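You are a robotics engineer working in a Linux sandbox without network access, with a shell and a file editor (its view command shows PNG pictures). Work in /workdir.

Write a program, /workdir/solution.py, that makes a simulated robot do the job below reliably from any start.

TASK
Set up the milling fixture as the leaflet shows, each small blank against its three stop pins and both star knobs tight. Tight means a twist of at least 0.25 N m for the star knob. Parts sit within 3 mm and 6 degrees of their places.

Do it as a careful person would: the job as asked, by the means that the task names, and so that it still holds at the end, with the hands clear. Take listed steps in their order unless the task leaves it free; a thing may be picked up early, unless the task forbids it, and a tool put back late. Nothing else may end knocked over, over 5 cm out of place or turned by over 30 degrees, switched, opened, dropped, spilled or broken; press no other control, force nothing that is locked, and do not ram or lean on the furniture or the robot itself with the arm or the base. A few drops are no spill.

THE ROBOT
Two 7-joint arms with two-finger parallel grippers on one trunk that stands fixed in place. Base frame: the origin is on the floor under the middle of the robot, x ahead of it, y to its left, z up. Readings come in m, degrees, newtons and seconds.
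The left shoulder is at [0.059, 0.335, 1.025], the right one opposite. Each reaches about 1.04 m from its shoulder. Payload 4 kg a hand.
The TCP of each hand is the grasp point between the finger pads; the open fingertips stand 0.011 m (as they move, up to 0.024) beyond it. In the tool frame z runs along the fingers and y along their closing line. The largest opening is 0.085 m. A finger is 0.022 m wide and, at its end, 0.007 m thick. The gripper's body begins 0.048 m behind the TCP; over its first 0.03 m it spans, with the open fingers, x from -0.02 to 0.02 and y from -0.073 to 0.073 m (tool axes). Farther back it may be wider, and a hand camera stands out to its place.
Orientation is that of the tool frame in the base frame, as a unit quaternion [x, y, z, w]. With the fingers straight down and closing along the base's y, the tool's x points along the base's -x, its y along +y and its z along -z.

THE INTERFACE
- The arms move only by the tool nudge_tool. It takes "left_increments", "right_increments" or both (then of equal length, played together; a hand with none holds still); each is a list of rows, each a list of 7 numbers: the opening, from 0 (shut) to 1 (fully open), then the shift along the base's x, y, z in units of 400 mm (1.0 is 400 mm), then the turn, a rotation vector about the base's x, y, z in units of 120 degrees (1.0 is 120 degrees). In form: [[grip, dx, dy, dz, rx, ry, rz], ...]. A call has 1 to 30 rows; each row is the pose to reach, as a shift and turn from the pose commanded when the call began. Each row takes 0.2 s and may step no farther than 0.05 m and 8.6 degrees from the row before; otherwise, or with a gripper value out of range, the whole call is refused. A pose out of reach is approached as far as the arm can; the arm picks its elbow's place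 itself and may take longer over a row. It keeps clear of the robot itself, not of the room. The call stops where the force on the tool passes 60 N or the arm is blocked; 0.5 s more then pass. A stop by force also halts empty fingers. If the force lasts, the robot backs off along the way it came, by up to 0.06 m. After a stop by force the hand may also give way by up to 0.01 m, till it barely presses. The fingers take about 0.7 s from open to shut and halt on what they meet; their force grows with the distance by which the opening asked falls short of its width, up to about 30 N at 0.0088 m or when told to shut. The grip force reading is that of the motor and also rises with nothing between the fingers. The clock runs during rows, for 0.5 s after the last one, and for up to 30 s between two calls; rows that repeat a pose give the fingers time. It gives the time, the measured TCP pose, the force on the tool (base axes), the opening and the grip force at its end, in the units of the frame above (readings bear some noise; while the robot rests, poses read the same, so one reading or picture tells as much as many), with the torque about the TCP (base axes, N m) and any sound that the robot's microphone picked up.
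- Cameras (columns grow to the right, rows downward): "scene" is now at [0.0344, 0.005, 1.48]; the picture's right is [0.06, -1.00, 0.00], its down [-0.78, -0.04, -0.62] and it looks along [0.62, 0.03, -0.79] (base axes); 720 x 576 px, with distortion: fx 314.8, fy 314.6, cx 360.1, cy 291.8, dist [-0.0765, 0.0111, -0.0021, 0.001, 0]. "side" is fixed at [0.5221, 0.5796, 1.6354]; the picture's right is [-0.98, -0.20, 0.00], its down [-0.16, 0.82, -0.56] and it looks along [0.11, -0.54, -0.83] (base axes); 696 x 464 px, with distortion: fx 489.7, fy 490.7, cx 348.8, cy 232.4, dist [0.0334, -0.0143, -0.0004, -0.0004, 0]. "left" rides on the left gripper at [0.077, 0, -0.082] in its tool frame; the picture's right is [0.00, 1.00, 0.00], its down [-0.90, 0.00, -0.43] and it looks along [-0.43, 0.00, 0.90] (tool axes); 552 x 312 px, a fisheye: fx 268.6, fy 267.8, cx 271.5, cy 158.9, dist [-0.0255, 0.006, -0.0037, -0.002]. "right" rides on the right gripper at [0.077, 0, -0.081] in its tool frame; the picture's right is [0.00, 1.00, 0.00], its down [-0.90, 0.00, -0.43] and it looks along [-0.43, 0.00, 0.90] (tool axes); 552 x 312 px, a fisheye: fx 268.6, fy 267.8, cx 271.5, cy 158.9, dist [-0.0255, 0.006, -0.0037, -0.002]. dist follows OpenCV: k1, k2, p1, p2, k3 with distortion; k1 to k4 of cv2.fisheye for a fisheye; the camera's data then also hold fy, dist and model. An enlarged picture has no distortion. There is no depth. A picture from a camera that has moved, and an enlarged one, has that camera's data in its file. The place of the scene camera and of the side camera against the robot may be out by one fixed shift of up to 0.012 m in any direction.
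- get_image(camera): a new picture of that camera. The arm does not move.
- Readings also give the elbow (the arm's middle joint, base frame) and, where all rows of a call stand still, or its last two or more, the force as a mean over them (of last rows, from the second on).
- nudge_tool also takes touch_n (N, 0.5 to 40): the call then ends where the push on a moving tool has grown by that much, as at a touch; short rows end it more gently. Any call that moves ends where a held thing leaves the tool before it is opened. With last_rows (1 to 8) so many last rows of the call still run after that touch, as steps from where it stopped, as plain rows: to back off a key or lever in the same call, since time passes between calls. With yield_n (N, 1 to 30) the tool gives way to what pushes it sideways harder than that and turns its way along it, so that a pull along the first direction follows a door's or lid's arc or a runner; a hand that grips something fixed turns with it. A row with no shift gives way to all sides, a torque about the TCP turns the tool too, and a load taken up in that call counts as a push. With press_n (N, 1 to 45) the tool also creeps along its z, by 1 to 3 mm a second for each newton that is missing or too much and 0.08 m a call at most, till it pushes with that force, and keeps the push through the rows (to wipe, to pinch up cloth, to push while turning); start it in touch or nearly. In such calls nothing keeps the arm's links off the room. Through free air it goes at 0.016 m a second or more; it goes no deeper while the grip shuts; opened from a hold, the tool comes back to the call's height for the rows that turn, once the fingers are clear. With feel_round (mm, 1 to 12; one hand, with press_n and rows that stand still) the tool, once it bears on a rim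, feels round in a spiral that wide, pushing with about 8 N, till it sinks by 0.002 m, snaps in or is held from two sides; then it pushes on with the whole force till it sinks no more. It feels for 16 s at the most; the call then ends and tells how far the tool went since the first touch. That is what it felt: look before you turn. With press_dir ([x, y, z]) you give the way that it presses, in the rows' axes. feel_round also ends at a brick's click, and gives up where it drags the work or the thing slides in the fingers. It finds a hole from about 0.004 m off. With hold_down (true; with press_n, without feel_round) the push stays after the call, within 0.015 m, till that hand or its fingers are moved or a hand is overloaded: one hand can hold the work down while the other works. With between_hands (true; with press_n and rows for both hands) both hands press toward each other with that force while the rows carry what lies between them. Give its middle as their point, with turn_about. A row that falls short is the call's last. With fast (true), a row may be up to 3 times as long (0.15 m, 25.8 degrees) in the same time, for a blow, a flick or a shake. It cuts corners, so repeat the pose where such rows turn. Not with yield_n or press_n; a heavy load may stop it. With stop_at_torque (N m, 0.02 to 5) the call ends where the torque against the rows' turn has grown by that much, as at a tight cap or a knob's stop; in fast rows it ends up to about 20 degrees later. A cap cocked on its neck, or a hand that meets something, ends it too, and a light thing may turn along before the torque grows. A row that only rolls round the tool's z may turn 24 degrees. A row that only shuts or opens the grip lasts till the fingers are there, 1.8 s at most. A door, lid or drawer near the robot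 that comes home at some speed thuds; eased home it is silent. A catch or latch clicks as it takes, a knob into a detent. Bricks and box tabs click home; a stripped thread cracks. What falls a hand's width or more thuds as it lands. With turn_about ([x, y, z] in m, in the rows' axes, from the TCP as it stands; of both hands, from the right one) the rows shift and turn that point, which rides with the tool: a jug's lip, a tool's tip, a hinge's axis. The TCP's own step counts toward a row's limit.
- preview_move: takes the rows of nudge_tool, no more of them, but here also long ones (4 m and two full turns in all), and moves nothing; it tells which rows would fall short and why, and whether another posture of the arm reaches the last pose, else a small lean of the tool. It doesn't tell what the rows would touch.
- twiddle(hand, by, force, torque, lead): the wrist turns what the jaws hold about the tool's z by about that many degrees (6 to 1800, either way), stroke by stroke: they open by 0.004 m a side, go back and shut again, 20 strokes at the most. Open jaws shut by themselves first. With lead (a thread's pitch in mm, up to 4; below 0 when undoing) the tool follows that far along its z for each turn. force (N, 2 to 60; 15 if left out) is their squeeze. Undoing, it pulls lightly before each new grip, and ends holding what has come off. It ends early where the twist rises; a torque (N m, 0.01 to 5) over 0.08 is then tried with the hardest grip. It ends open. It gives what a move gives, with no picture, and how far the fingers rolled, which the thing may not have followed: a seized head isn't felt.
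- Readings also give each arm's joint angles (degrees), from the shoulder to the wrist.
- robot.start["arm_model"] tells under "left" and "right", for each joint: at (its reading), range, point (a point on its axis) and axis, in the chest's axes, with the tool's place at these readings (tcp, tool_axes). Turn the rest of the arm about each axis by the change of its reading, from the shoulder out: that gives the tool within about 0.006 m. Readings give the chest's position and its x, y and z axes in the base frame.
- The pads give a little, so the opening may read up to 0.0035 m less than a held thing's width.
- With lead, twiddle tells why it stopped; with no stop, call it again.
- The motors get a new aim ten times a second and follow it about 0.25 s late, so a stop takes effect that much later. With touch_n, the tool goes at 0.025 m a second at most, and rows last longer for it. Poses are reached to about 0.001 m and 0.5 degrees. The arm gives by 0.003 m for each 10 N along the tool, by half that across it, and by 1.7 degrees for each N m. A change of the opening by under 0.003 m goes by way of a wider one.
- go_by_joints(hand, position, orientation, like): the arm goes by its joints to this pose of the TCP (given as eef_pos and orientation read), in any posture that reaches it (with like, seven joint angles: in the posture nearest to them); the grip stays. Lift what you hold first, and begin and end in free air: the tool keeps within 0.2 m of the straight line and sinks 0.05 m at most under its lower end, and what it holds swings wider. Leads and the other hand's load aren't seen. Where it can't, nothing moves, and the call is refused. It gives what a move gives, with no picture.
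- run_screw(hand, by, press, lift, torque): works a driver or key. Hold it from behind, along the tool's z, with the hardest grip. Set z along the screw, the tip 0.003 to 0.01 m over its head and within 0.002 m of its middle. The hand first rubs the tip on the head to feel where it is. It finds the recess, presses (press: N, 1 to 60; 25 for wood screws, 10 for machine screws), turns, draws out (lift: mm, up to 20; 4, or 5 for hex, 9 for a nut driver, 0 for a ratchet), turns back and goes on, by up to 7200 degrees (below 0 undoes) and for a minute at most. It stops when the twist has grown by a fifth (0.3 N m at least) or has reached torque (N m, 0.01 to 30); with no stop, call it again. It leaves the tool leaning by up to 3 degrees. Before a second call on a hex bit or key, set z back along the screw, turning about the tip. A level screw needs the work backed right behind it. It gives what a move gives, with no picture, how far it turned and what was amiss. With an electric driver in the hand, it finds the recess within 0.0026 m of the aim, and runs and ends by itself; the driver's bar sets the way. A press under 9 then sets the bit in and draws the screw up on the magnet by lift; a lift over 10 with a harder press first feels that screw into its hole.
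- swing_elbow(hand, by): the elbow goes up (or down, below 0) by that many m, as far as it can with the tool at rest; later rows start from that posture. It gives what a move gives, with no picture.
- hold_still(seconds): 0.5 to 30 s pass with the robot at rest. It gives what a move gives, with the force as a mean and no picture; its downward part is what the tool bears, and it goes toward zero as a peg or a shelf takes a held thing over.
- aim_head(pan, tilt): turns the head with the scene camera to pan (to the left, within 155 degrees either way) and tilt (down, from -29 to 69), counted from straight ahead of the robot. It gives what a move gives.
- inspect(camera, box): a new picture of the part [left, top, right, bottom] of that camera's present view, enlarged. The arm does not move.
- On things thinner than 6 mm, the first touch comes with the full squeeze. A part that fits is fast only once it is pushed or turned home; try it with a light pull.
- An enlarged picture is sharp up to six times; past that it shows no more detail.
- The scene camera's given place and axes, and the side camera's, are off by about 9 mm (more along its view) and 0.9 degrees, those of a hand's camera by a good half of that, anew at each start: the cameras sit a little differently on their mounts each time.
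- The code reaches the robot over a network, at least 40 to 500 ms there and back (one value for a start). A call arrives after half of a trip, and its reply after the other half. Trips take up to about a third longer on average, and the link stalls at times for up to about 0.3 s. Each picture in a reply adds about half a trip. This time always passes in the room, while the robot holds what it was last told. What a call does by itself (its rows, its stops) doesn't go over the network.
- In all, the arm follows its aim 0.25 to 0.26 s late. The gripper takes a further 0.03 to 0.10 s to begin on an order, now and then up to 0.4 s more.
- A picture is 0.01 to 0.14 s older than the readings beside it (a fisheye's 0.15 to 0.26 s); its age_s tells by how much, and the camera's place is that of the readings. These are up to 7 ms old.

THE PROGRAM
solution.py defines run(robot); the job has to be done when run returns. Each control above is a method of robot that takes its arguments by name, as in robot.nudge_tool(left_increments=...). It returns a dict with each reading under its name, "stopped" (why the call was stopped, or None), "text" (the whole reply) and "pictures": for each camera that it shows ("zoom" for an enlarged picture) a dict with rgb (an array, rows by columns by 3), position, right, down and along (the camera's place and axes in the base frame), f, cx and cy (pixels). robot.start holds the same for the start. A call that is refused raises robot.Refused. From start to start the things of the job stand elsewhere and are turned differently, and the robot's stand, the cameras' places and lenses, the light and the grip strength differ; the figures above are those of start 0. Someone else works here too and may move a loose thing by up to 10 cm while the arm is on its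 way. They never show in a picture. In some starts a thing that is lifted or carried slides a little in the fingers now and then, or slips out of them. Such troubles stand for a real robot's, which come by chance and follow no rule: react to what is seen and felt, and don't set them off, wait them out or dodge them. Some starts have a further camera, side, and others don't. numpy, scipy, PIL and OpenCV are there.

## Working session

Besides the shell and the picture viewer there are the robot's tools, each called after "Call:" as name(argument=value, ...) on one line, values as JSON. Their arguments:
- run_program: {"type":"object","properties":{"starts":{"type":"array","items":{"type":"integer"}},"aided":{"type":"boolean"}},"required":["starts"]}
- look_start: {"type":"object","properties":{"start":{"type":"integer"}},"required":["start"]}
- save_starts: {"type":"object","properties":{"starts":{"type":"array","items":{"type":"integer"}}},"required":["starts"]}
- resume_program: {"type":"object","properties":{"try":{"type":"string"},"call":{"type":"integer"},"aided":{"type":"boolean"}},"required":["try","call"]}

Start 0 reads:
t: 0.0
left_eef_pos: [0.479, 0.2565, 1.0313]
left_orientation: [0.0, 1.0, 0.0, 0.0]
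left_force: [-0.1, -0.5, 0.3]
left_wrist_torque: [0.02, 0.02, 0.0]
left_gripper_width: 0.0853
left_gripper_force: 0.1
left_joint angles: [-8.1, 19.0, -24.8, 88.2, 8.1, 74.6, 162.4]
left_elbow: [0.1905, 0.3562, 1.4244]
right_eef_pos: [0.4402, -0.1335, 1.072]
right_orientation: [0.0, 1.0, 0.001, 0.001]
right_force: [0.3, -0.4, -0.2]
right_wrist_torque: [0.01, -0.02, -0.01]
right_gripper_width: 0.0851
right_gripper_force: 0.1
right_joint angles: [-0.2, 20.4, -39.7, 81.6, 13.0, 82.5, 140.5]
right_elbow: [0.2025, -0.3381, 1.4213]
chest position: [-0.0001, 0.0003, 1.025]
chest axes: [[1.0, 0.0, 0.0], [0.0, 1.0, 0.0], [0.0, 0.0, 1.0]]
head pan, tilt: [3.2, 51.8]
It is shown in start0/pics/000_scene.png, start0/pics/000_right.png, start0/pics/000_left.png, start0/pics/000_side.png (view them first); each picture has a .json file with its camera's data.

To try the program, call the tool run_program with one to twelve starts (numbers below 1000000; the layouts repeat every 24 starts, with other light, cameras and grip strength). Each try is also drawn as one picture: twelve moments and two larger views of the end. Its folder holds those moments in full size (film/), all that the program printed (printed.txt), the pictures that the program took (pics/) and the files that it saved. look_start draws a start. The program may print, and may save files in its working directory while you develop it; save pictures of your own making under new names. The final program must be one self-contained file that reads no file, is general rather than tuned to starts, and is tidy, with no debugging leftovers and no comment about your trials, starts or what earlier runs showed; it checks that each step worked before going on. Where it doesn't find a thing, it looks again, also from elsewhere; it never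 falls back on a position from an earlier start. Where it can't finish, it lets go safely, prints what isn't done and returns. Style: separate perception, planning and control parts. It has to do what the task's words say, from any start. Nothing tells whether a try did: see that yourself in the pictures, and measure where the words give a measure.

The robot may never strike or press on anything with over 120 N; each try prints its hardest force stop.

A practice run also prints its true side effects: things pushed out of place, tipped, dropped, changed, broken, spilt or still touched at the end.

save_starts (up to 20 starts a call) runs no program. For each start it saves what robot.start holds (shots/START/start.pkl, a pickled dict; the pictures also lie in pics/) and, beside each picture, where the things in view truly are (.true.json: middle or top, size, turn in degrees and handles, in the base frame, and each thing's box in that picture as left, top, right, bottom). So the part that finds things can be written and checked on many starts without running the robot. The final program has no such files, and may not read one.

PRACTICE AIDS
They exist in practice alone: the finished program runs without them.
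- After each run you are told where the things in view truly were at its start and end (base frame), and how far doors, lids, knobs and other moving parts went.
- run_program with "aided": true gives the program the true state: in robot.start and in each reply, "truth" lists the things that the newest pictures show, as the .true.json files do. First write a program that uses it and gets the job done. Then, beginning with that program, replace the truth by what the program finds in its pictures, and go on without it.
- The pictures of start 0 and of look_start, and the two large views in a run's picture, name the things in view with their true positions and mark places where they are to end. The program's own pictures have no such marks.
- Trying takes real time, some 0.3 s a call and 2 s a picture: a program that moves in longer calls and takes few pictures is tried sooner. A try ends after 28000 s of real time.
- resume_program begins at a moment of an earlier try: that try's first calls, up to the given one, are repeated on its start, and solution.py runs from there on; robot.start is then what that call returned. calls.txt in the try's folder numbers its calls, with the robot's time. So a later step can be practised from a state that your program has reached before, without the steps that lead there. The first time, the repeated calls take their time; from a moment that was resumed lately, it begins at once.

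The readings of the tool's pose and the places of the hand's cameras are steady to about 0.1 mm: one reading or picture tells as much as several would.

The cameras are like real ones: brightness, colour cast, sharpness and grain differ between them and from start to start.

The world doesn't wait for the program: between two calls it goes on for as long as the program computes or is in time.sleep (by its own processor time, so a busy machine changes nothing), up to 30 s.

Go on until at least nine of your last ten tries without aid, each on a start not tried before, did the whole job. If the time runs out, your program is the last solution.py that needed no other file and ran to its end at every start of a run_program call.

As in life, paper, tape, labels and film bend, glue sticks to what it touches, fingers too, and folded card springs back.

```bash
cd /workdir; ls -laR . | head -50; for f in start0/pics/*.json; do echo $f; cat $f; echo; done; nproc; free -g; python3 -V
```

```text
.:
total 16
drwxr-xr-x  4 agent agent 4096 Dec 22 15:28 .
drwxr-xr-x 22 root  root  4096 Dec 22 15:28 ..
drwxr-xr-x  2 agent agent 4096 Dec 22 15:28 pics
drwxr-xr-x  3 agent agent 4096 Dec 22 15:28 start0

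./pics:
total 8
drwxr-xr-x 2 agent agent 4096 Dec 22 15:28 .
drwxr-xr-x 4 agent agent 4096 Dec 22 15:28 ..

./start0:
total 12
drwxr-xr-x 3 agent agent 4096 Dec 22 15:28 .
drwxr-xr-x 4 agent agent 4096 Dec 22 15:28 ..
drwxr-xr-x 2 agent agent 4096 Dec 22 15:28 pics

./start0/pics:
total 1456
drwxr-xr-x 2 agent agent   4096 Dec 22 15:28 .
drwxr-xr-x 3 agent agent   4096 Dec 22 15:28 ..
-rw-r--r-- 1 agent agent    272 Jan  1  1970 000_left.json
-rw-r--r-- 1 agent agent 240051 Jan  1  1970 000_left.png
-rw-r--r-- 1 agent agent    272 Jan  1  1970 000_right.json
-rw-r--r-- 1 agent agent 237571 Jan  1  1970 000_right.png
-rw-r--r-- 1 agent agent    273 Jan  1  1970 000_scene.json
-rw-r--r-- 1 agent agent 535118 Jan  1  1970 000_scene.png
-rw-r--r-- 1 agent agent    278 Jan  1  1970 000_side.json
-rw-r--r-- 1 agent agent 444007 Jan  1  1970 000_side.png
start0/pics/000_left.json
{"position": [0.4019, 0.2559, 1.1139], "right": [-0.001, 1.0, -0.0006], "down": [0.9029, 0.0011, 0.4299], "along": [0.4299, -0.0001, -0.9029], "f": 268.6, "cx": 271.5, "cy": 158.9, "fy": 267.8, "dist": [-0.0255, 0.006, -0.0037, -0.002], "model": "fisheye", "age_s": 0.185}
start0/pics/000_right.json
{"position": [0.3639, -0.1339, 1.1536], "right": [-0.0005, 1.0, 0.0001], "down": [0.9024, 0.0004, 0.4308], "along": [0.4308, 0.0003, -0.9024], "f": 268.6, "cx": 271.5, "cy": 158.9, "fy": 267.8, "dist": [-0.0255, 0.006, -0.0037, -0.002], "model": "fisheye", "age_s": 0.226}
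start0/pics/000_scene.json
{"position": [0.0344, 0.005, 1.48], "right": [0.0555, -0.9985, 0.0], "down": [-0.7849, -0.0436, -0.6181], "along": [0.6172, 0.0343, -0.7861], "f": 314.8, "cx": 360.1, "cy": 291.8, "fy": 314.6, "dist": [-0.0765, 0.0111, -0.0021, 0.001, 0], "model": "radial", "age_s": 0.037}
start0/pics/000_side.json
{"position": [0.5221, 0.5796, 1.6354], "right": [-0.9808, -0.195, 0.0], "down": [-0.1622, 0.8155, -0.5555], "along": [0.1083, -0.5448, -0.8315], "f": 489.7, "cx": 348.8, "cy": 232.4, "fy": 490.7, "dist": [0.0334, -0.0143, -0.0004, -0.0004, 0], "model": "radial", "age_s": 0.061}
2
               total        used        free      shared  buff/cache   available
Mem:               3           0           3           0           0           3
Swap:              0           0           0
Python 3.13.15
```

View /workdir/start0/pics/000_scene.png

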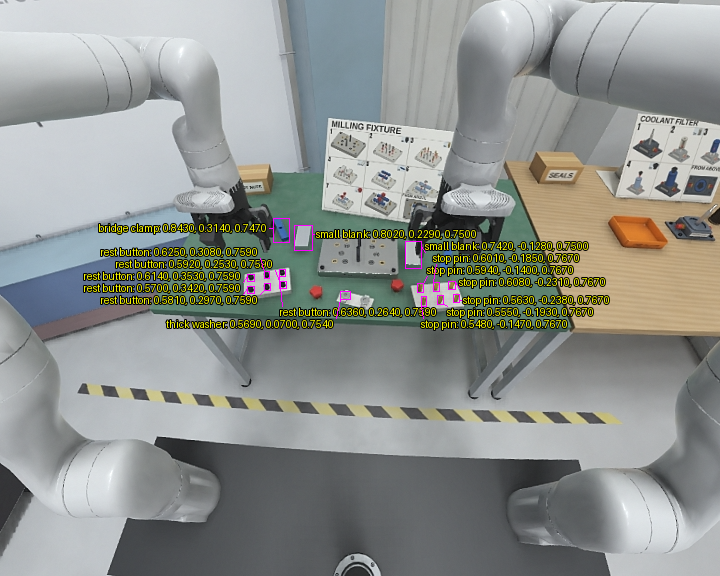

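View /workdir/start0/pics/000_right.png

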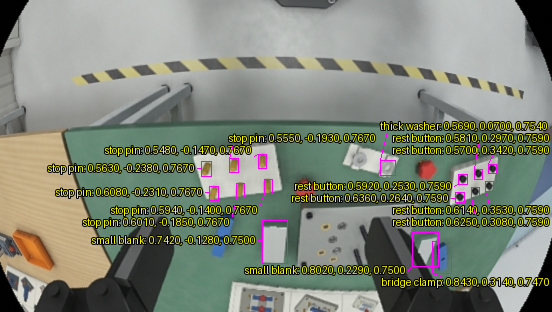

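View /workdir/start0/pics/000_left.png

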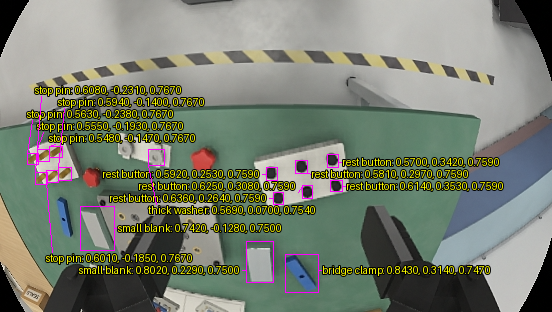

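View /workdir/start0/pics/000_side.png

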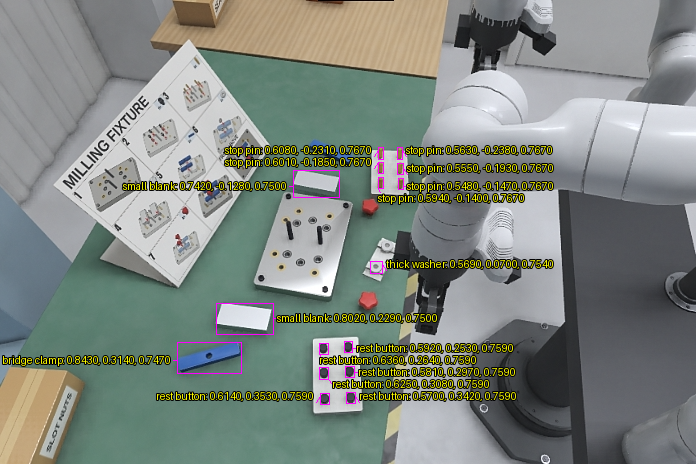

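Call:
save_starts(starts=[0,1,2,3,4,5,6,7,8,9,10,11])

```text
shots/0: start.pkl, pics/000_scene.true.json, pics/000_right.true.json, pics/000_left.true.json, pics/000_side.true.json
shots/1: start.pkl, pics/000_scene.true.json, pics/000_right.true.json, pics/000_left.true.json, pics/000_side.true.json
shots/2: start.pkl, pics/000_scene.true.json, pics/000_right.true.json, pics/000_left.true.json, pics/000_side.true.json
shots/3: start.pkl, pics/000_scene.true.json, pics/000_right.true.json, pics/000_left.true.json, pics/000_side.true.json
shots/4: start.pkl, pics/000_scene.true.json, pics/000_right.true.json, pics/000_left.true.json, pics/000_side.true.json
shots/5: start.pkl, pics/000_scene.true.json, pics/000_right.true.json, pics/000_left.true.json, pics/000_side.true.json
shots/6: start.pkl, pics/000_scene.true.json, pics/000_right.true.json, pics/000_left.true.json, pics/000_side.true.json
shots/7: start.pkl, pics/000_scene.true.json, pics/000_right.true.json, pics/000_left.true.json, pics/000_side.true.json
shots/8: start.pkl, pics/000_scene.true.json, pics/000_right.true.json, pics/000_left.true.json, pics/000_side.true.json
shots/9: start.pkl, pics/000_scene.true.json, pics/000_right.true.json, pics/000_left.true.json, pics/000_side.true.json
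shots/10: start.pkl, pics/000_scene.true.json, pics/000_right.true.json, pics/000_left.true.json, pics/000_side.true.json
shots/11: start.pkl, pics/000_scene.true.json, pics/000_right.true.json, pics/000_left.true.json, pics/000_side.true.json
```

```bash
cd /workdir; ls -R shots | head -40; cat shots/0/pics/*scene*.true.json 2>/dev/null || find . -name "*.true.json" | head
```

```text
shots:
0
1
10
11
2
3
4
5
6
7
8
9

shots/0:
pics
start.pkl

shots/0/pics:
000_left.json
000_left.png
000_left.true.json
000_right.json
000_right.png
000_right.true.json
000_scene.json
000_scene.png
000_scene.true.json
000_side.json
000_side.png
000_side.true.json

shots/1:
pics
start.pkl

shots/1/pics:
000_left.json
000_left.png
000_left.true.json
{"time_s": 0.0, "things": [{"name": "rest button", "centre": [0.57, 0.342, 0.759], "size": [0.016, 0.016, 0.023], "yaw": -76.0, "tilt": 0, "foot_top_z": [0.747, 0.77], "box": [247, 286, 254, 293]}, {"name": "rest button", "centre": [0.581, 0.297, 0.759], "size": [0.016, 0.016, 0.023], "yaw": -76.0, "tilt": 0, "foot_top_z": [0.747, 0.77], "box": [264, 283, 270, 290]}, {"name": "rest button", "centre": [0.592, 0.253, 0.759], "size": [0.016, 0.016, 0.023], "yaw": -76.0, "tilt": 0, "foot_top_z": [0.747, 0.77], "box": [279, 281, 286, 288]}, {"name": "rest button", "centre": [0.614, 0.353, 0.759], "size": [0.016, 0.016, 0.023], "yaw": -76.0, "tilt": 0, "foot_top_z": [0.747, 0.77], "box": [247, 274, 254, 281]}, {"name": "rest button", "centre": [0.625, 0.308, 0.759], "size": [0.016, 0.016, 0.023], "yaw": -76.0, "tilt": 0, "foot_top_z": [0.747, 0.77], "box": [264, 271, 269, 278]}, {"name": "rest button", "centre": [0.636, 0.264, 0.759], "size": [0.016, 0.016, 0.023], "yaw": -76.0, "tilt": 0, "foot_top_z": [0.747, 0.77], "box": [279, 269, 285, 276]}, {"name":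 "stop pin", "centre": [0.548, -0.147, 0.767], "size": [0.012, 0.012, 0.04], "yaw": -81.0, "tilt": 0, "foot_top_z": [0.747, 0.787], "box": [421, 296, 426, 306]}, {"name": "stop pin", "centre": [0.555, -0.193, 0.767], "size": [0.012, 0.012, 0.04], "yaw": -81.0, "tilt": 0, "foot_top_z": [0.747, 0.787], "box": [437, 295, 443, 304]}, {"name": "stop pin", "centre": [0.563, -0.238, 0.767], "size": [0.012, 0.012, 0.04], "yaw": -81.0, "tilt": 0, "foot_top_z": [0.747, 0.787], "box": [453, 294, 459, 302]}, {"name": "stop pin", "centre": [0.594, -0.14, 0.767], "size": [0.012, 0.012, 0.04], "yaw": -81.0, "tilt": 0, "foot_top_z": [0.747, 0.787], "box": [417, 283, 423, 292]}, {"name": "stop pin", "centre": [0.601, -0.185, 0.767], "size": [0.012, 0.012, 0.04], "yaw": -81.0, "tilt": 0, "foot_top_z": [0.747, 0.787], "box": [433, 282, 439, 291]}, {"name": "stop pin", "centre": [0.608, -0.231, 0.767], "size": [0.012, 0.012, 0.04], "yaw": -81.0, "tilt": 0, "foot_top_z": [0.747, 0.787], "box": [448, 281, 455, 289]}, {"name": "small blank", "centre": [0.802, 0.229, 0.75], "size": [0.044, 0.1, 0.02], "yaw": -87.0, "tilt": 0, "foot_top_z": [0.74, 0.76], "box": [294, 225, 312, 250]}, {"name": "bridge clamp", "centre": [0.843, 0.314, 0.747], "size": [0.112, 0.024, 0.014], "yaw": 28.0, "tilt": 0, "foot_top_z": [0.74, 0.754], "box": [273, 218, 289, 242]}, {"name": "thick washer", "centre": [0.569, 0.07, 0.754], "size": [0.026, 0.026, 0.005], "yaw": -105.0, "tilt": 0, "foot_top_z": [0.752, 0.757], "box": [340, 291, 350, 299]}, {"name": "small blank", "centre": [0.742, -0.128, 0.75], "size": [0.044, 0.1, 0.02], "yaw": -92.0, "tilt": 0, "foot_top_z": [0.74, 0.76], "box": [405, 241, 421, 268]}]}
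```

```bash
cd /workdir; cat > /tmp/a.py <<'E'
import pickle, json, glob
d=pickle.load(open('shots/0/start.pkl','rb'))
for k,v in d.items():
    if k=='pictures':
        for c,p in v.items(): print(c,{kk:(vv if kk!='rgb' else vv.shape) for kk,vv in p.items()})
    else: print(k,repr(v))
for s in range(12):
    seen={}
    for f in glob.glob(f'shots/{s}/pics/*.true.json'):
        for t in json.load(open(f))['things']:
            t.pop('box',None)
            seen[json.dumps(t)]=t
    print(s,len(seen))
    if s<3:
        for t in sorted(seen): print('  ',t)
E
python3 /tmp/a.py
python3 - <<'E'
from PIL import Image
ims=[Image.open(f'/workdir/shots/{s}/pics/000_scene.png') for s in range(12)]
for k in range(2):
    W=Image.new('RGB',(720*3,576*2))
    for i in range(6): W.paste(ims[k*6+i],((i%3)*720,(i//3)*576))
    W.save(f'/tmp/m{k}.png')
E
pip list 2>/dev/null
```

```text
stopped None
text 't: 0.0\nleft_eef_pos: [0.479, 0.2565, 1.0313]\nleft_orientation: [0.0, 1.0, 0.0, 0.0]\nleft_force: [-0.1, -0.5, 0.3]\nleft_wrist_torque: [0.02, 0.02, 0.0]\nleft_gripper_width: 0.0853\nleft_gripper_force: 0.1\nleft_joint angles: [-8.1, 19.0, -24.8, 88.2, 8.1, 74.6, 162.4]\nleft_elbow: [0.1905, 0.3562, 1.4244]\nright_eef_pos: [0.4402, -0.1335, 1.072]\nright_orientation: [0.0, 1.0, 0.001, 0.001]\nright_force: [0.3, -0.4, -0.2]\nright_wrist_torque: [0.01, -0.02, -0.01]\nright_gripper_width: 0.0851\nright_gripper_force: 0.1\nright_joint angles: [-0.2, 20.4, -39.7, 81.6, 13.0, 82.5, 140.5]\nright_elbow: [0.2025, -0.3381, 1.4213]\nchest position: [-0.0001, 0.0003, 1.025]\nchest axes: [[1.0, 0.0, 0.0], [0.0, 1.0, 0.0], [0.0, 0.0, 1.0]]\nhead pan, tilt: [3.2, 51.8]'
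t 0.0
left_eef_pos [0.479, 0.2565, 1.0313]
left_orientation [0.0, 1.0, 0.0, 0.0]
left_force [-0.1, -0.5, 0.3]
left_wrist_torque [0.02, 0.02, 0.0]
left_gripper_width 0.0853
left_gripper_force 0.1
left_joint angles [-8.1, 19.0, -24.8, 88.2, 8.1, 74.6, 162.4]
left_elbow [0.1905, 0.3562, 1.4244]
right_eef_pos [0.4402, -0.1335, 1.072]
right_orientation [0.0, 1.0, 0.001, 0.001]
right_force [0.3, -0.4, -0.2]
right_wrist_torque [0.01, -0.02, -0.01]
right_gripper_width 0.0851
right_gripper_force 0.1
right_joint angles [-0.2, 20.4, -39.7, 81.6, 13.0, 82.5, 140.5]
right_elbow [0.2025, -0.3381, 1.4213]
chest position [-0.0001, 0.0003, 1.025]
chest axes [[1.0, 0.0, 0.0], [0.0, 1.0, 0.0], [0.0, 0.0, 1.0]]
head pan, tilt [3.2, 51.8]
scene {'position': array([0.0344, 0.005 , 1.48  ]), 'right': array([ 0.0555, -0.9985,  0.    ]), 'down': array([-0.7849, -0.0436, -0.6181]), 'along': array([ 0.6172,  0.0343, -0.7861]), 'f': 314.8, 'cx': 360.1, 'cy': 291.8, 'fy': 314.6, 'dist': array([-0.0765,  0.0111, -0.0021,  0.001 ,  0.    ]), 'model': 'radial', 'age_s': 0.037, 'rgb': (576, 720, 3)}
right {'position': array([ 0.3639, -0.1339,  1.1536]), 'right': array([-5.e-04,  1.e+00,  1.e-04]), 'down': array([9.024e-01, 4.000e-04, 4.308e-01]), 'along': array([ 4.308e-01,  3.000e-04, -9.024e-01]), 'f': 268.6, 'cx': 271.5, 'cy': 158.9, 'fy': 267.8, 'dist': array([-0.0255,  0.006 , -0.0037, -0.002 ]), 'model': 'fisheye', 'age_s': 0.226, 'rgb': (312, 552, 3)}
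left {'position': array([0.4019, 0.2559, 1.1139]), 'right': array([-1.e-03,  1.e+00, -6.e-04]), 'down': array([0.9029, 0.0011, 0.4299]), 'along': array([ 4.299e-01, -1.000e-04, -9.029e-01]), 'f': 268.6, 'cx': 271.5, 'cy': 158.9, 'fy': 267.8, 'dist': array([-0.0255,  0.006 , -0.0037, -0.002 ]), 'model': 'fisheye', 'age_s': 0.185, 'rgb': (312, 552, 3)}
side {'position': array([0.5221, 0.5796, 1.6354]), 'right': array([-0.9808, -0.195 ,  0.    ]), 'down': array([-0.1622,  0.8155, -0.5555]), 'along': array([ 0.1083, -0.5448, -0.8315]), 'f': 489.7, 'cx': 348.8, 'cy': 232.4, 'fy': 490.7, 'dist': array([ 0.0334, -0.0143, -0.0004, -0.0004,  0.    ]), 'model': 'radial', 'age_s': 0.061, 'rgb': (464, 696, 3)}
arm_model {'left': {'at': [-8.09, 18.96, -24.75, 88.25, 8.12, 74.57, 162.36], 'range': [[-175.0, 175.0], [-126.0, 126.0], [-175.0, 175.0], [2.0, 145.0], [-175.0, 175.0], [-117.0, 117.0], [-175.0, 175.0]], 'point': [[0.06, 0.33, -0.1284], [0.0592, 0.3353, 0.0], [0.126, 0.3512, 0.199], [0.192, 0.3548, 0.3988], [0.3818, 0.2878, 0.3442], [0.4791, 0.2567, 0.316], [0.479, 0.2565, 0.1486]], 'axis': [[0.0, 0.0, -1.0], [-0.1407, 0.9901, 0.0], [0.3217, 0.0457, 0.9457], [0.2643, 0.9548, -0.1361], [0.9186, -0.2922, -0.2661], [0.3031, 0.9529, 0.0001], [0.0, 0.0001, -1.0]], 'slides': [False, False, False, False, False, False, False], 'tcp': [0.479, 0.2565, 0.0065], 'tool_axes': [[-1.0, 0.0, 0.0], [0.0, 1.0, 0.0001], [0.0, 0.0001, -1.0]]}, 'right': {'at': [-0.19, 20.43, -39.75, 81.61, 12.99, 82.51, 140.54], 'range': [[-175.0, 175.0], [-126.0, 126.0], [-175.0, 175.0], [2.0, 145.0], [-175.0, 175.0], [-117.0, 117.0], [-175.0, 175.0]], 'point': [[0.06, -0.33, -0.1284], [0.06, -0.3354, 0.0], [0.1334, -0.342, 0.1971], [0.203, -0.3373, 0.3957], [0.3589, -0.2011, 0.3703], [0.4399, -0.1342, 0.3566],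 [0.4399, -0.1339, 0.1892]], 'axis': [[0.0, 0.0, 1.0], [0.0034, 1.0, 0.0], [-0.3491, 0.0012, -0.9371], [-0.5966, 0.7709, 0.2232], [-0.7659, -0.63, 0.1288], [-0.6352, 0.7723, 0.0002], [-0.0011, -0.0012, 1.0]], 'slides': [False, False, False, False, False, False, False], 'tcp': [0.4401, -0.1337, 0.0471], 'tool_axes': [[-1.0, 0.0003, -0.0011], [0.0003, 1.0, 0.0012], [0.0011, 0.0012, -1.0]]}}
0 16
   {"name": "bridge clamp", "centre": [0.843, 0.314, 0.747], "size": [0.112, 0.024, 0.014], "yaw": 28.0, "tilt": 0, "foot_top_z": [0.74, 0.754]}
   {"name": "rest button", "centre": [0.57, 0.342, 0.759], "size": [0.016, 0.016, 0.023], "yaw": -76.0, "tilt": 0, "foot_top_z": [0.747, 0.77]}
   {"name": "rest button", "centre": [0.581, 0.297, 0.759], "size": [0.016, 0.016, 0.023], "yaw": -76.0, "tilt": 0, "foot_top_z": [0.747, 0.77]}
   {"name": "rest button", "centre": [0.592, 0.253, 0.759], "size": [0.016, 0.016, 0.023], "yaw": -76.0, "tilt": 0, "foot_top_z": [0.747, 0.77]}
   {"name": "rest button", "centre": [0.614, 0.353, 0.759], "size": [0.016, 0.016, 0.023], "yaw": -76.0, "tilt": 0, "foot_top_z": [0.747, 0.77]}
   {"name": "rest button", "centre": [0.625, 0.308, 0.759], "size": [0.016, 0.016, 0.023], "yaw": -76.0, "tilt": 0, "foot_top_z": [0.747, 0.77]}
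   {"name": "rest button", "centre": [0.636, 0.264, 0.759], "size": [0.016, 0.016, 0.023], "yaw": -76.0, "tilt": 0, "foot_top_z": [0.747, 0.77]}
   {"name": "small blank", "centre": [0.742, -0.128, 0.75], "size": [0.044, 0.1, 0.02], "yaw": -92.0, "tilt": 0, "foot_top_z": [0.74, 0.76]}
   {"name": "small blank", "centre": [0.802, 0.229, 0.75], "size": [0.044, 0.1, 0.02], "yaw": -87.0, "tilt": 0, "foot_top_z": [0.74, 0.76]}
   {"name": "stop pin", "centre": [0.548, -0.147, 0.767], "size": [0.012, 0.012, 0.04], "yaw": -81.0, "tilt": 0, "foot_top_z": [0.747, 0.787]}
   {"name": "stop pin", "centre": [0.555, -0.193, 0.767], "size": [0.012, 0.012, 0.04], "yaw": -81.0, "tilt": 0, "foot_top_z": [0.747, 0.787]}
   {"name": "stop pin", "centre": [0.563, -0.238, 0.767], "size": [0.012, 0.012, 0.04], "yaw": -81.0, "tilt": 0, "foot_top_z": [0.747, 0.787]}
   {"name": "stop pin", "centre": [0.594, -0.14, 0.767], "size": [0.012, 0.012, 0.04], "yaw": -81.0, "tilt": 0, "foot_top_z": [0.747, 0.787]}
   {"name": "stop pin", "centre": [0.601, -0.185, 0.767], "size": [0.012, 0.012, 0.04], "yaw": -81.0, "tilt": 0, "foot_top_z": [0.747, 0.787]}
   {"name": "stop pin", "centre": [0.608, -0.231, 0.767], "size": [0.012, 0.012, 0.04], "yaw": -81.0, "tilt": 0, "foot_top_z": [0.747, 0.787]}
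   {"name": "thick washer", "centre": [0.569, 0.07, 0.754], "size": [0.026, 0.026, 0.005], "yaw": -105.0, "tilt": 0, "foot_top_z": [0.752, 0.757]}
1 16
   {"name": "bridge clamp", "centre": [0.753, 0.302, 0.747], "size": [0.112, 0.024, 0.014], "yaw": 25.0, "tilt": 0, "foot_top_z": [0.74, 0.754]}
   {"name": "rest button", "centre": [0.576, 0.265, 0.759], "size": [0.016, 0.016, 0.023], "yaw": -94.0, "tilt": 0, "foot_top_z": [0.747, 0.77]}
   {"name": "rest button", "centre": [0.579, 0.311, 0.759], "size": [0.016, 0.016, 0.023], "yaw": -94.0, "tilt": 0, "foot_top_z": [0.747, 0.77]}
   {"name": "rest button", "centre": [0.583, 0.357, 0.759], "size": [0.016, 0.016, 0.023], "yaw": -94.0, "tilt": 0, "foot_top_z": [0.747, 0.77]}
   {"name": "rest button", "centre": [0.622, 0.262, 0.759], "size": [0.016, 0.016, 0.023], "yaw": -94.0, "tilt": 0, "foot_top_z": [0.747, 0.77]}
   {"name": "rest button", "centre": [0.625, 0.308, 0.759], "size": [0.016, 0.016, 0.023], "yaw": -94.0, "tilt": 0, "foot_top_z": [0.747, 0.77]}
   {"name": "rest button", "centre": [0.629, 0.353, 0.759], "size": [0.016, 0.016, 0.023], "yaw": -94.0, "tilt": 0, "foot_top_z": [0.747, 0.77]}
   {"name": "small blank", "centre": [0.726, 0.21, 0.75], "size": [0.044, 0.1, 0.02], "yaw": -88.0, "tilt": 0, "foot_top_z": [0.74, 0.76]}
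   {"name": "small blank", "centre": [0.73, -0.174, 0.75], "size": [0.044, 0.1, 0.02], "yaw": -96.0, "tilt": 0, "foot_top_z": [0.74, 0.76]}
   {"name": "stop pin", "centre": [0.562, -0.176, 0.767], "size": [0.012, 0.012, 0.04], "yaw": -80.0, "tilt": 0, "foot_top_z": [0.747, 0.787]}
   {"name": "stop pin", "centre": [0.57, -0.221, 0.767], "size": [0.012, 0.012, 0.04], "yaw": -80.0, "tilt": 0, "foot_top_z": [0.747, 0.787]}
   {"name": "stop pin", "centre": [0.578, -0.267, 0.767], "size": [0.012, 0.012, 0.04], "yaw": -80.0, "tilt": 0, "foot_top_z": [0.747, 0.787]}
   {"name": "stop pin", "centre": [0.607, -0.168, 0.767], "size": [0.012, 0.012, 0.04], "yaw": -80.0, "tilt": 0, "foot_top_z": [0.747, 0.787]}
   {"name": "stop pin", "centre": [0.615, -0.213, 0.767], "size": [0.012, 0.012, 0.04], "yaw": -80.0, "tilt": 0, "foot_top_z": [0.747, 0.787]}
   {"name": "stop pin", "centre": [0.624, -0.259, 0.767], "size": [0.012, 0.012, 0.04], "yaw": -80.0, "tilt": 0, "foot_top_z": [0.747, 0.787]}
   {"name": "thick washer", "centre": [0.568, 0.083, 0.754], "size": [0.026, 0.026, 0.005], "yaw": -102.0, "tilt": 0, "foot_top_z": [0.752, 0.757]}
2 16
   {"name": "bridge clamp", "centre": [0.766, 0.341, 0.747], "size": [0.112, 0.024, 0.014], "yaw": 30.0, "tilt": 0, "foot_top_z": [0.74, 0.754]}
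   {"name": "rest button", "centre": [0.577, 0.335, 0.759], "size": [0.016, 0.016, 0.023], "yaw": -82.0, "tilt": 0, "foot_top_z": [0.747, 0.77]}
   {"name": "rest button", "centre": [0.583, 0.29, 0.759], "size": [0.016, 0.016, 0.023], "yaw": -82.0, "tilt": 0, "foot_top_z": [0.747, 0.77]}
   {"name": "rest button", "centre": [0.59, 0.244, 0.759], "size": [0.016, 0.016, 0.023], "yaw": -82.0, "tilt": 0, "foot_top_z": [0.747, 0.77]}
   {"name": "rest button", "centre": [0.622, 0.342, 0.759], "size": [0.016, 0.016, 0.023], "yaw": -82.0, "tilt": 0, "foot_top_z": [0.747, 0.77]}
   {"name": "rest button", "centre": [0.629, 0.296, 0.759], "size": [0.016, 0.016, 0.023], "yaw": -82.0, "tilt": 0, "foot_top_z": [0.747, 0.77]}
   {"name": "rest button", "centre": [0.635, 0.251, 0.759], "size": [0.016, 0.016, 0.023], "yaw": -82.0, "tilt": 0, "foot_top_z": [0.747, 0.77]}
   {"name": "small blank", "centre": [0.772, 0.183, 0.75], "size": [0.044, 0.1, 0.02], "yaw": -91.0, "tilt": 0, "foot_top_z": [0.74, 0.76]}
   {"name": "small blank", "centre": [0.773, -0.157, 0.75], "size": [0.044, 0.1, 0.02], "yaw": -105.0, "tilt": 0, "foot_top_z": [0.74, 0.76]}
   {"name": "stop pin", "centre": [0.564, -0.178, 0.767], "size": [0.012, 0.012, 0.04], "yaw": -76.0, "tilt": 0, "foot_top_z": [0.747, 0.787]}
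   {"name": "stop pin", "centre": [0.575, -0.223, 0.767], "size": [0.012, 0.012, 0.04], "yaw": -76.0, "tilt": 0, "foot_top_z": [0.747, 0.787]}
   {"name": "stop pin", "centre": [0.586, -0.268, 0.767], "size": [0.012, 0.012, 0.04], "yaw": -76.0, "tilt": 0, "foot_top_z": [0.747, 0.787]}
   {"name": "stop pin", "centre": [0.608, -0.167, 0.767], "size": [0.012, 0.012, 0.04], "yaw": -76.0, "tilt": 0, "foot_top_z": [0.747, 0.787]}
   {"name": "stop pin", "centre": [0.62, -0.212, 0.767], "size": [0.012, 0.012, 0.04], "yaw": -76.0, "tilt": 0, "foot_top_z": [0.747, 0.787]}
   {"name": "stop pin", "centre": [0.631, -0.256, 0.767], "size": [0.012, 0.012, 0.04], "yaw": -76.0, "tilt": 0, "foot_top_z": [0.747, 0.787]}
   {"name": "thick washer", "centre": [0.553, 0.047, 0.754], "size": [0.026, 0.026, 0.005], "yaw": -92.0, "tilt": 0, "foot_top_z": [0.752, 0.757]}
3 16
4 16
5 16
6 16
7 16
8 16
9 16
10 16
11 16
```

View /tmp/m0.png

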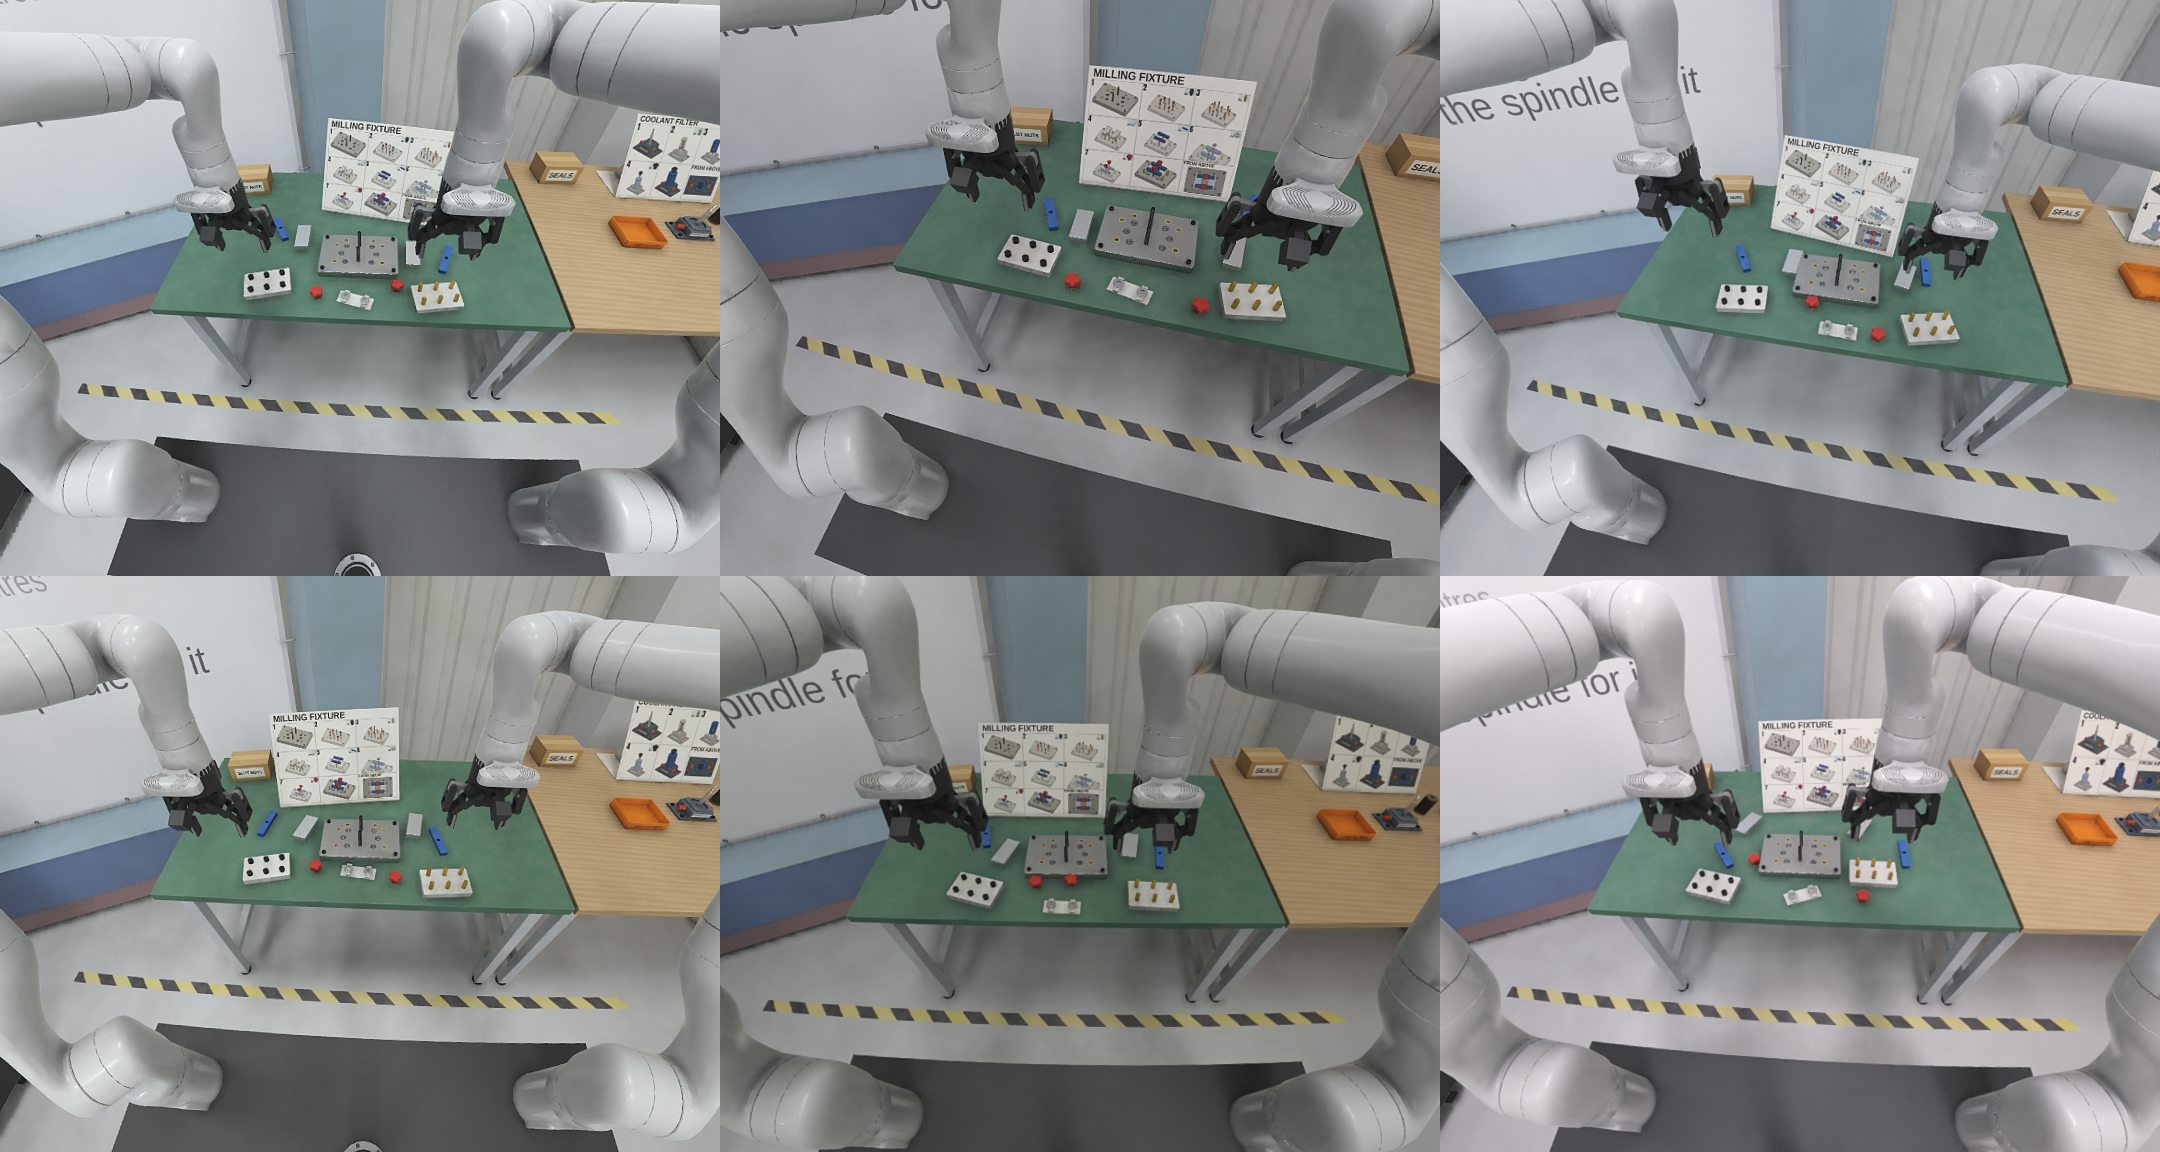

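View /tmp/m1.png

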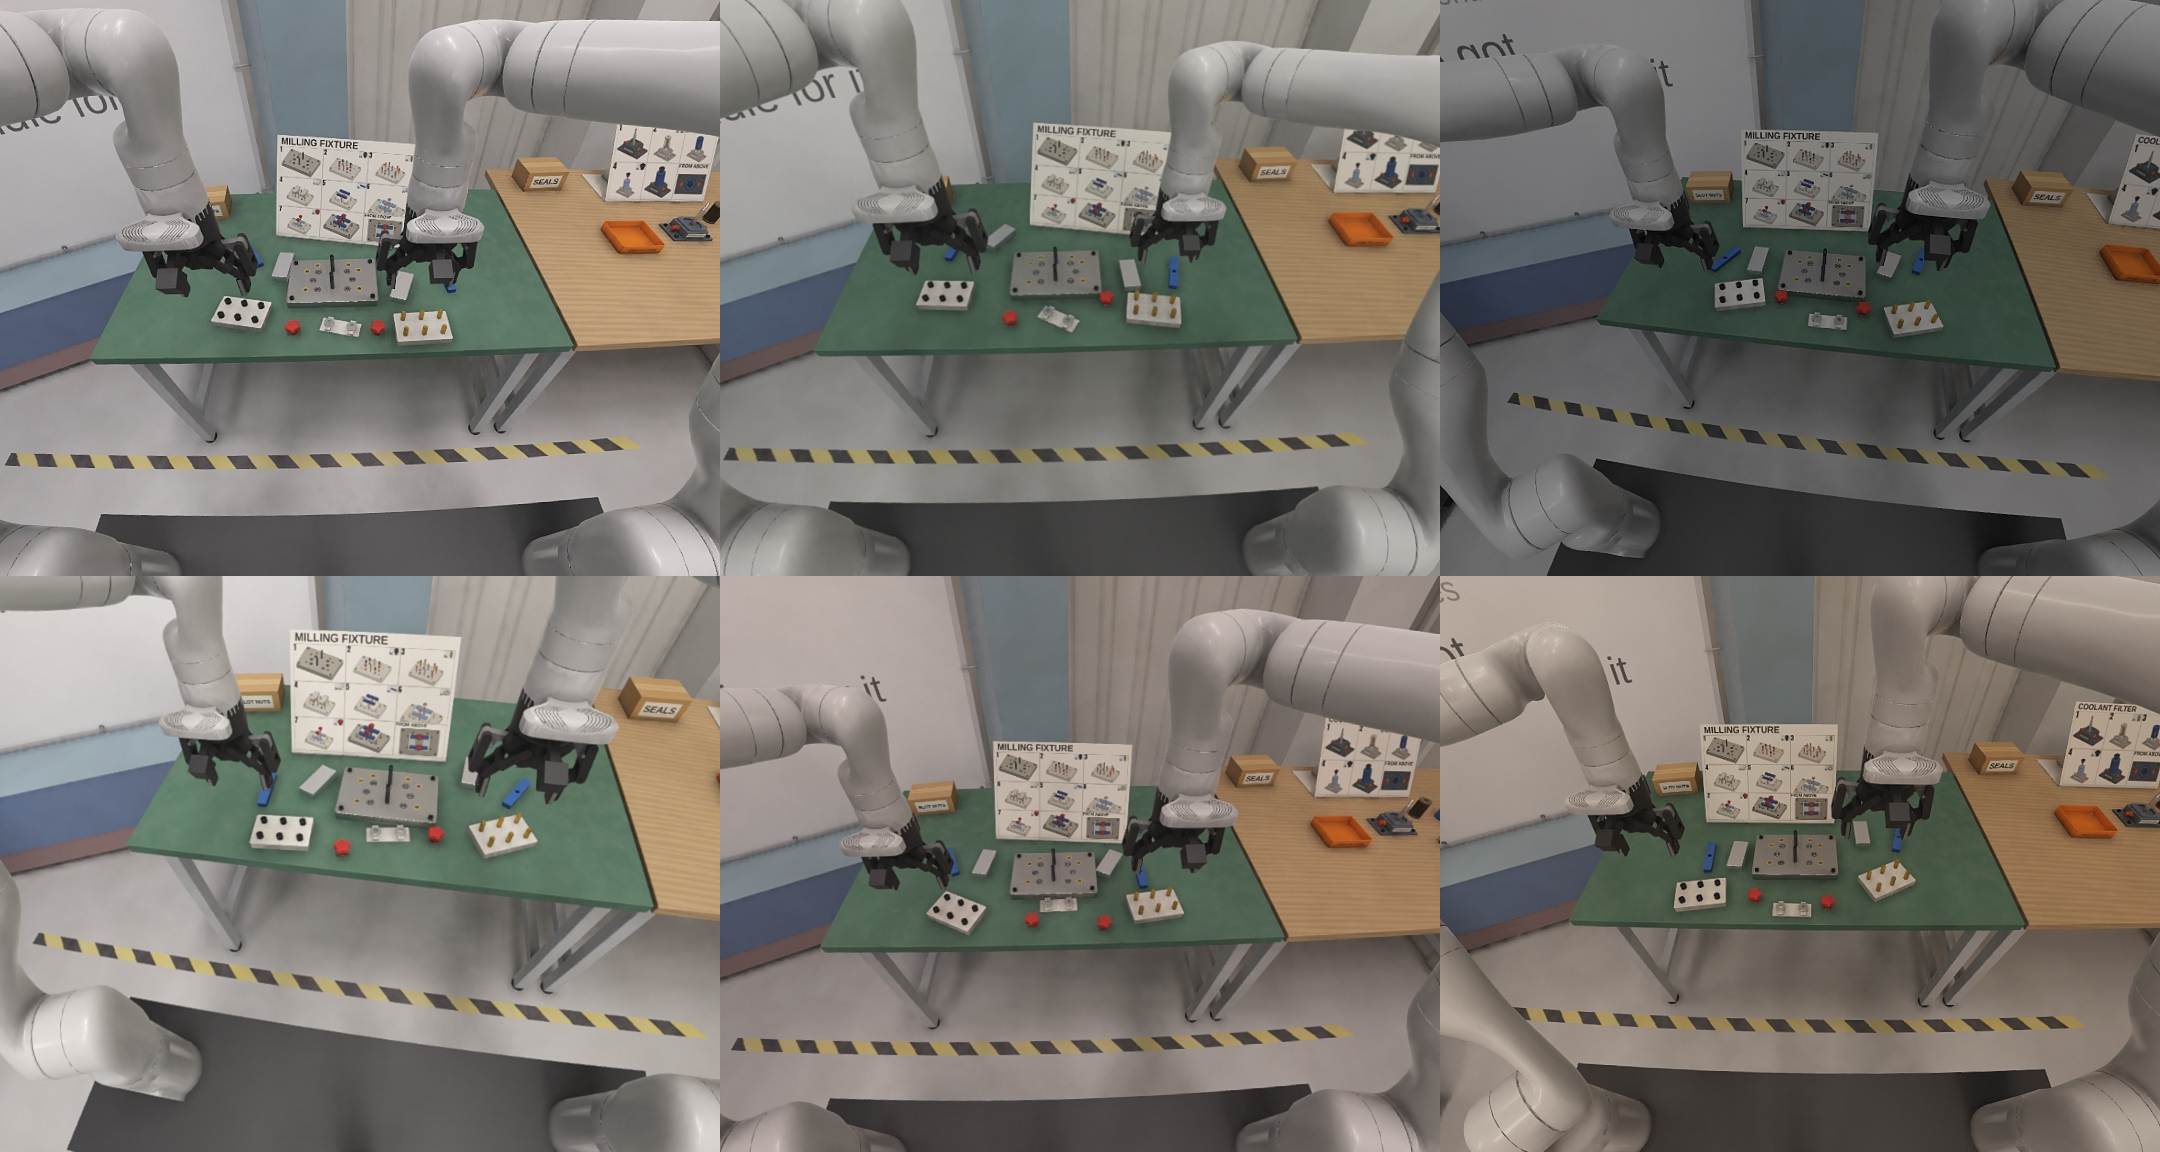

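```bash
cd /workdir; cat > solution.py <<'E'
import numpy as np, pickle
from scipy.spatial.transform import Rotation as R
from PIL import Image
def run(robot):
    st={'r':robot.start}
    def move(h,p,rot=None,g=1.0):
        r=st['r']
        p0=np.array(r[h+'_eef_pos']); R0=R.from_quat(r[h+'_orientation'])
        rv=np.zeros(3) if rot is None else (rot*R0.inv()).as_rotvec(degrees=True)
        d=np.array(p)-p0
        n=int(max(np.linalg.norm(d)/0.04,np.linalg.norm(rv)/8))+1
        rows=[[g,*(d*(i+1)/n/0.4),*(rv*(i+1)/n/120)] for i in range(n)]
        rows+= [rows[-1]]*2
        st['r']=robot.nudge_tool(**{h+'_increments':[list(map(float,x)) for x in rows]})
        print(st['r']['text']); print(list(st['r']['pictures']))
    DOWN=R.from_quat([0,1,0,0])
    move('right',[0.44,-0.3,1.07])
    r=robot.inspect(camera='scene',box=[315,110,465,230]); print(r['text'], {k:(v if k!='rgb' else v.shape) for k,v in r['pictures']['zoom'].items()})
    move('right',[0.74,0.0,0.98],R.from_euler('y',-15,degrees=True)*DOWN)
    r=robot.get_image(camera='right')
    for b in ([100,0,452,200],[100,112,452,312],[176,56,376,256]):
        r=robot.inspect(camera='right',box=b); print(r['text'], {k:(v if k!='rgb' else v.shape) for k,v in r['pictures']['zoom'].items()})
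    move('right',[0.72,0.035,0.90],DOWN)
    r=robot.get_image(camera='right')
    for b in ([100,0,452,312],[176,56,376,256]):
        r=robot.inspect(camera='right',box=b); print(r['text'], {k:(v if k!='rgb' else v.shape) for k,v in r['pictures']['zoom'].items()})
    print(r.keys()); print(r.get('truth'))
E
```

```text
(no output)
```

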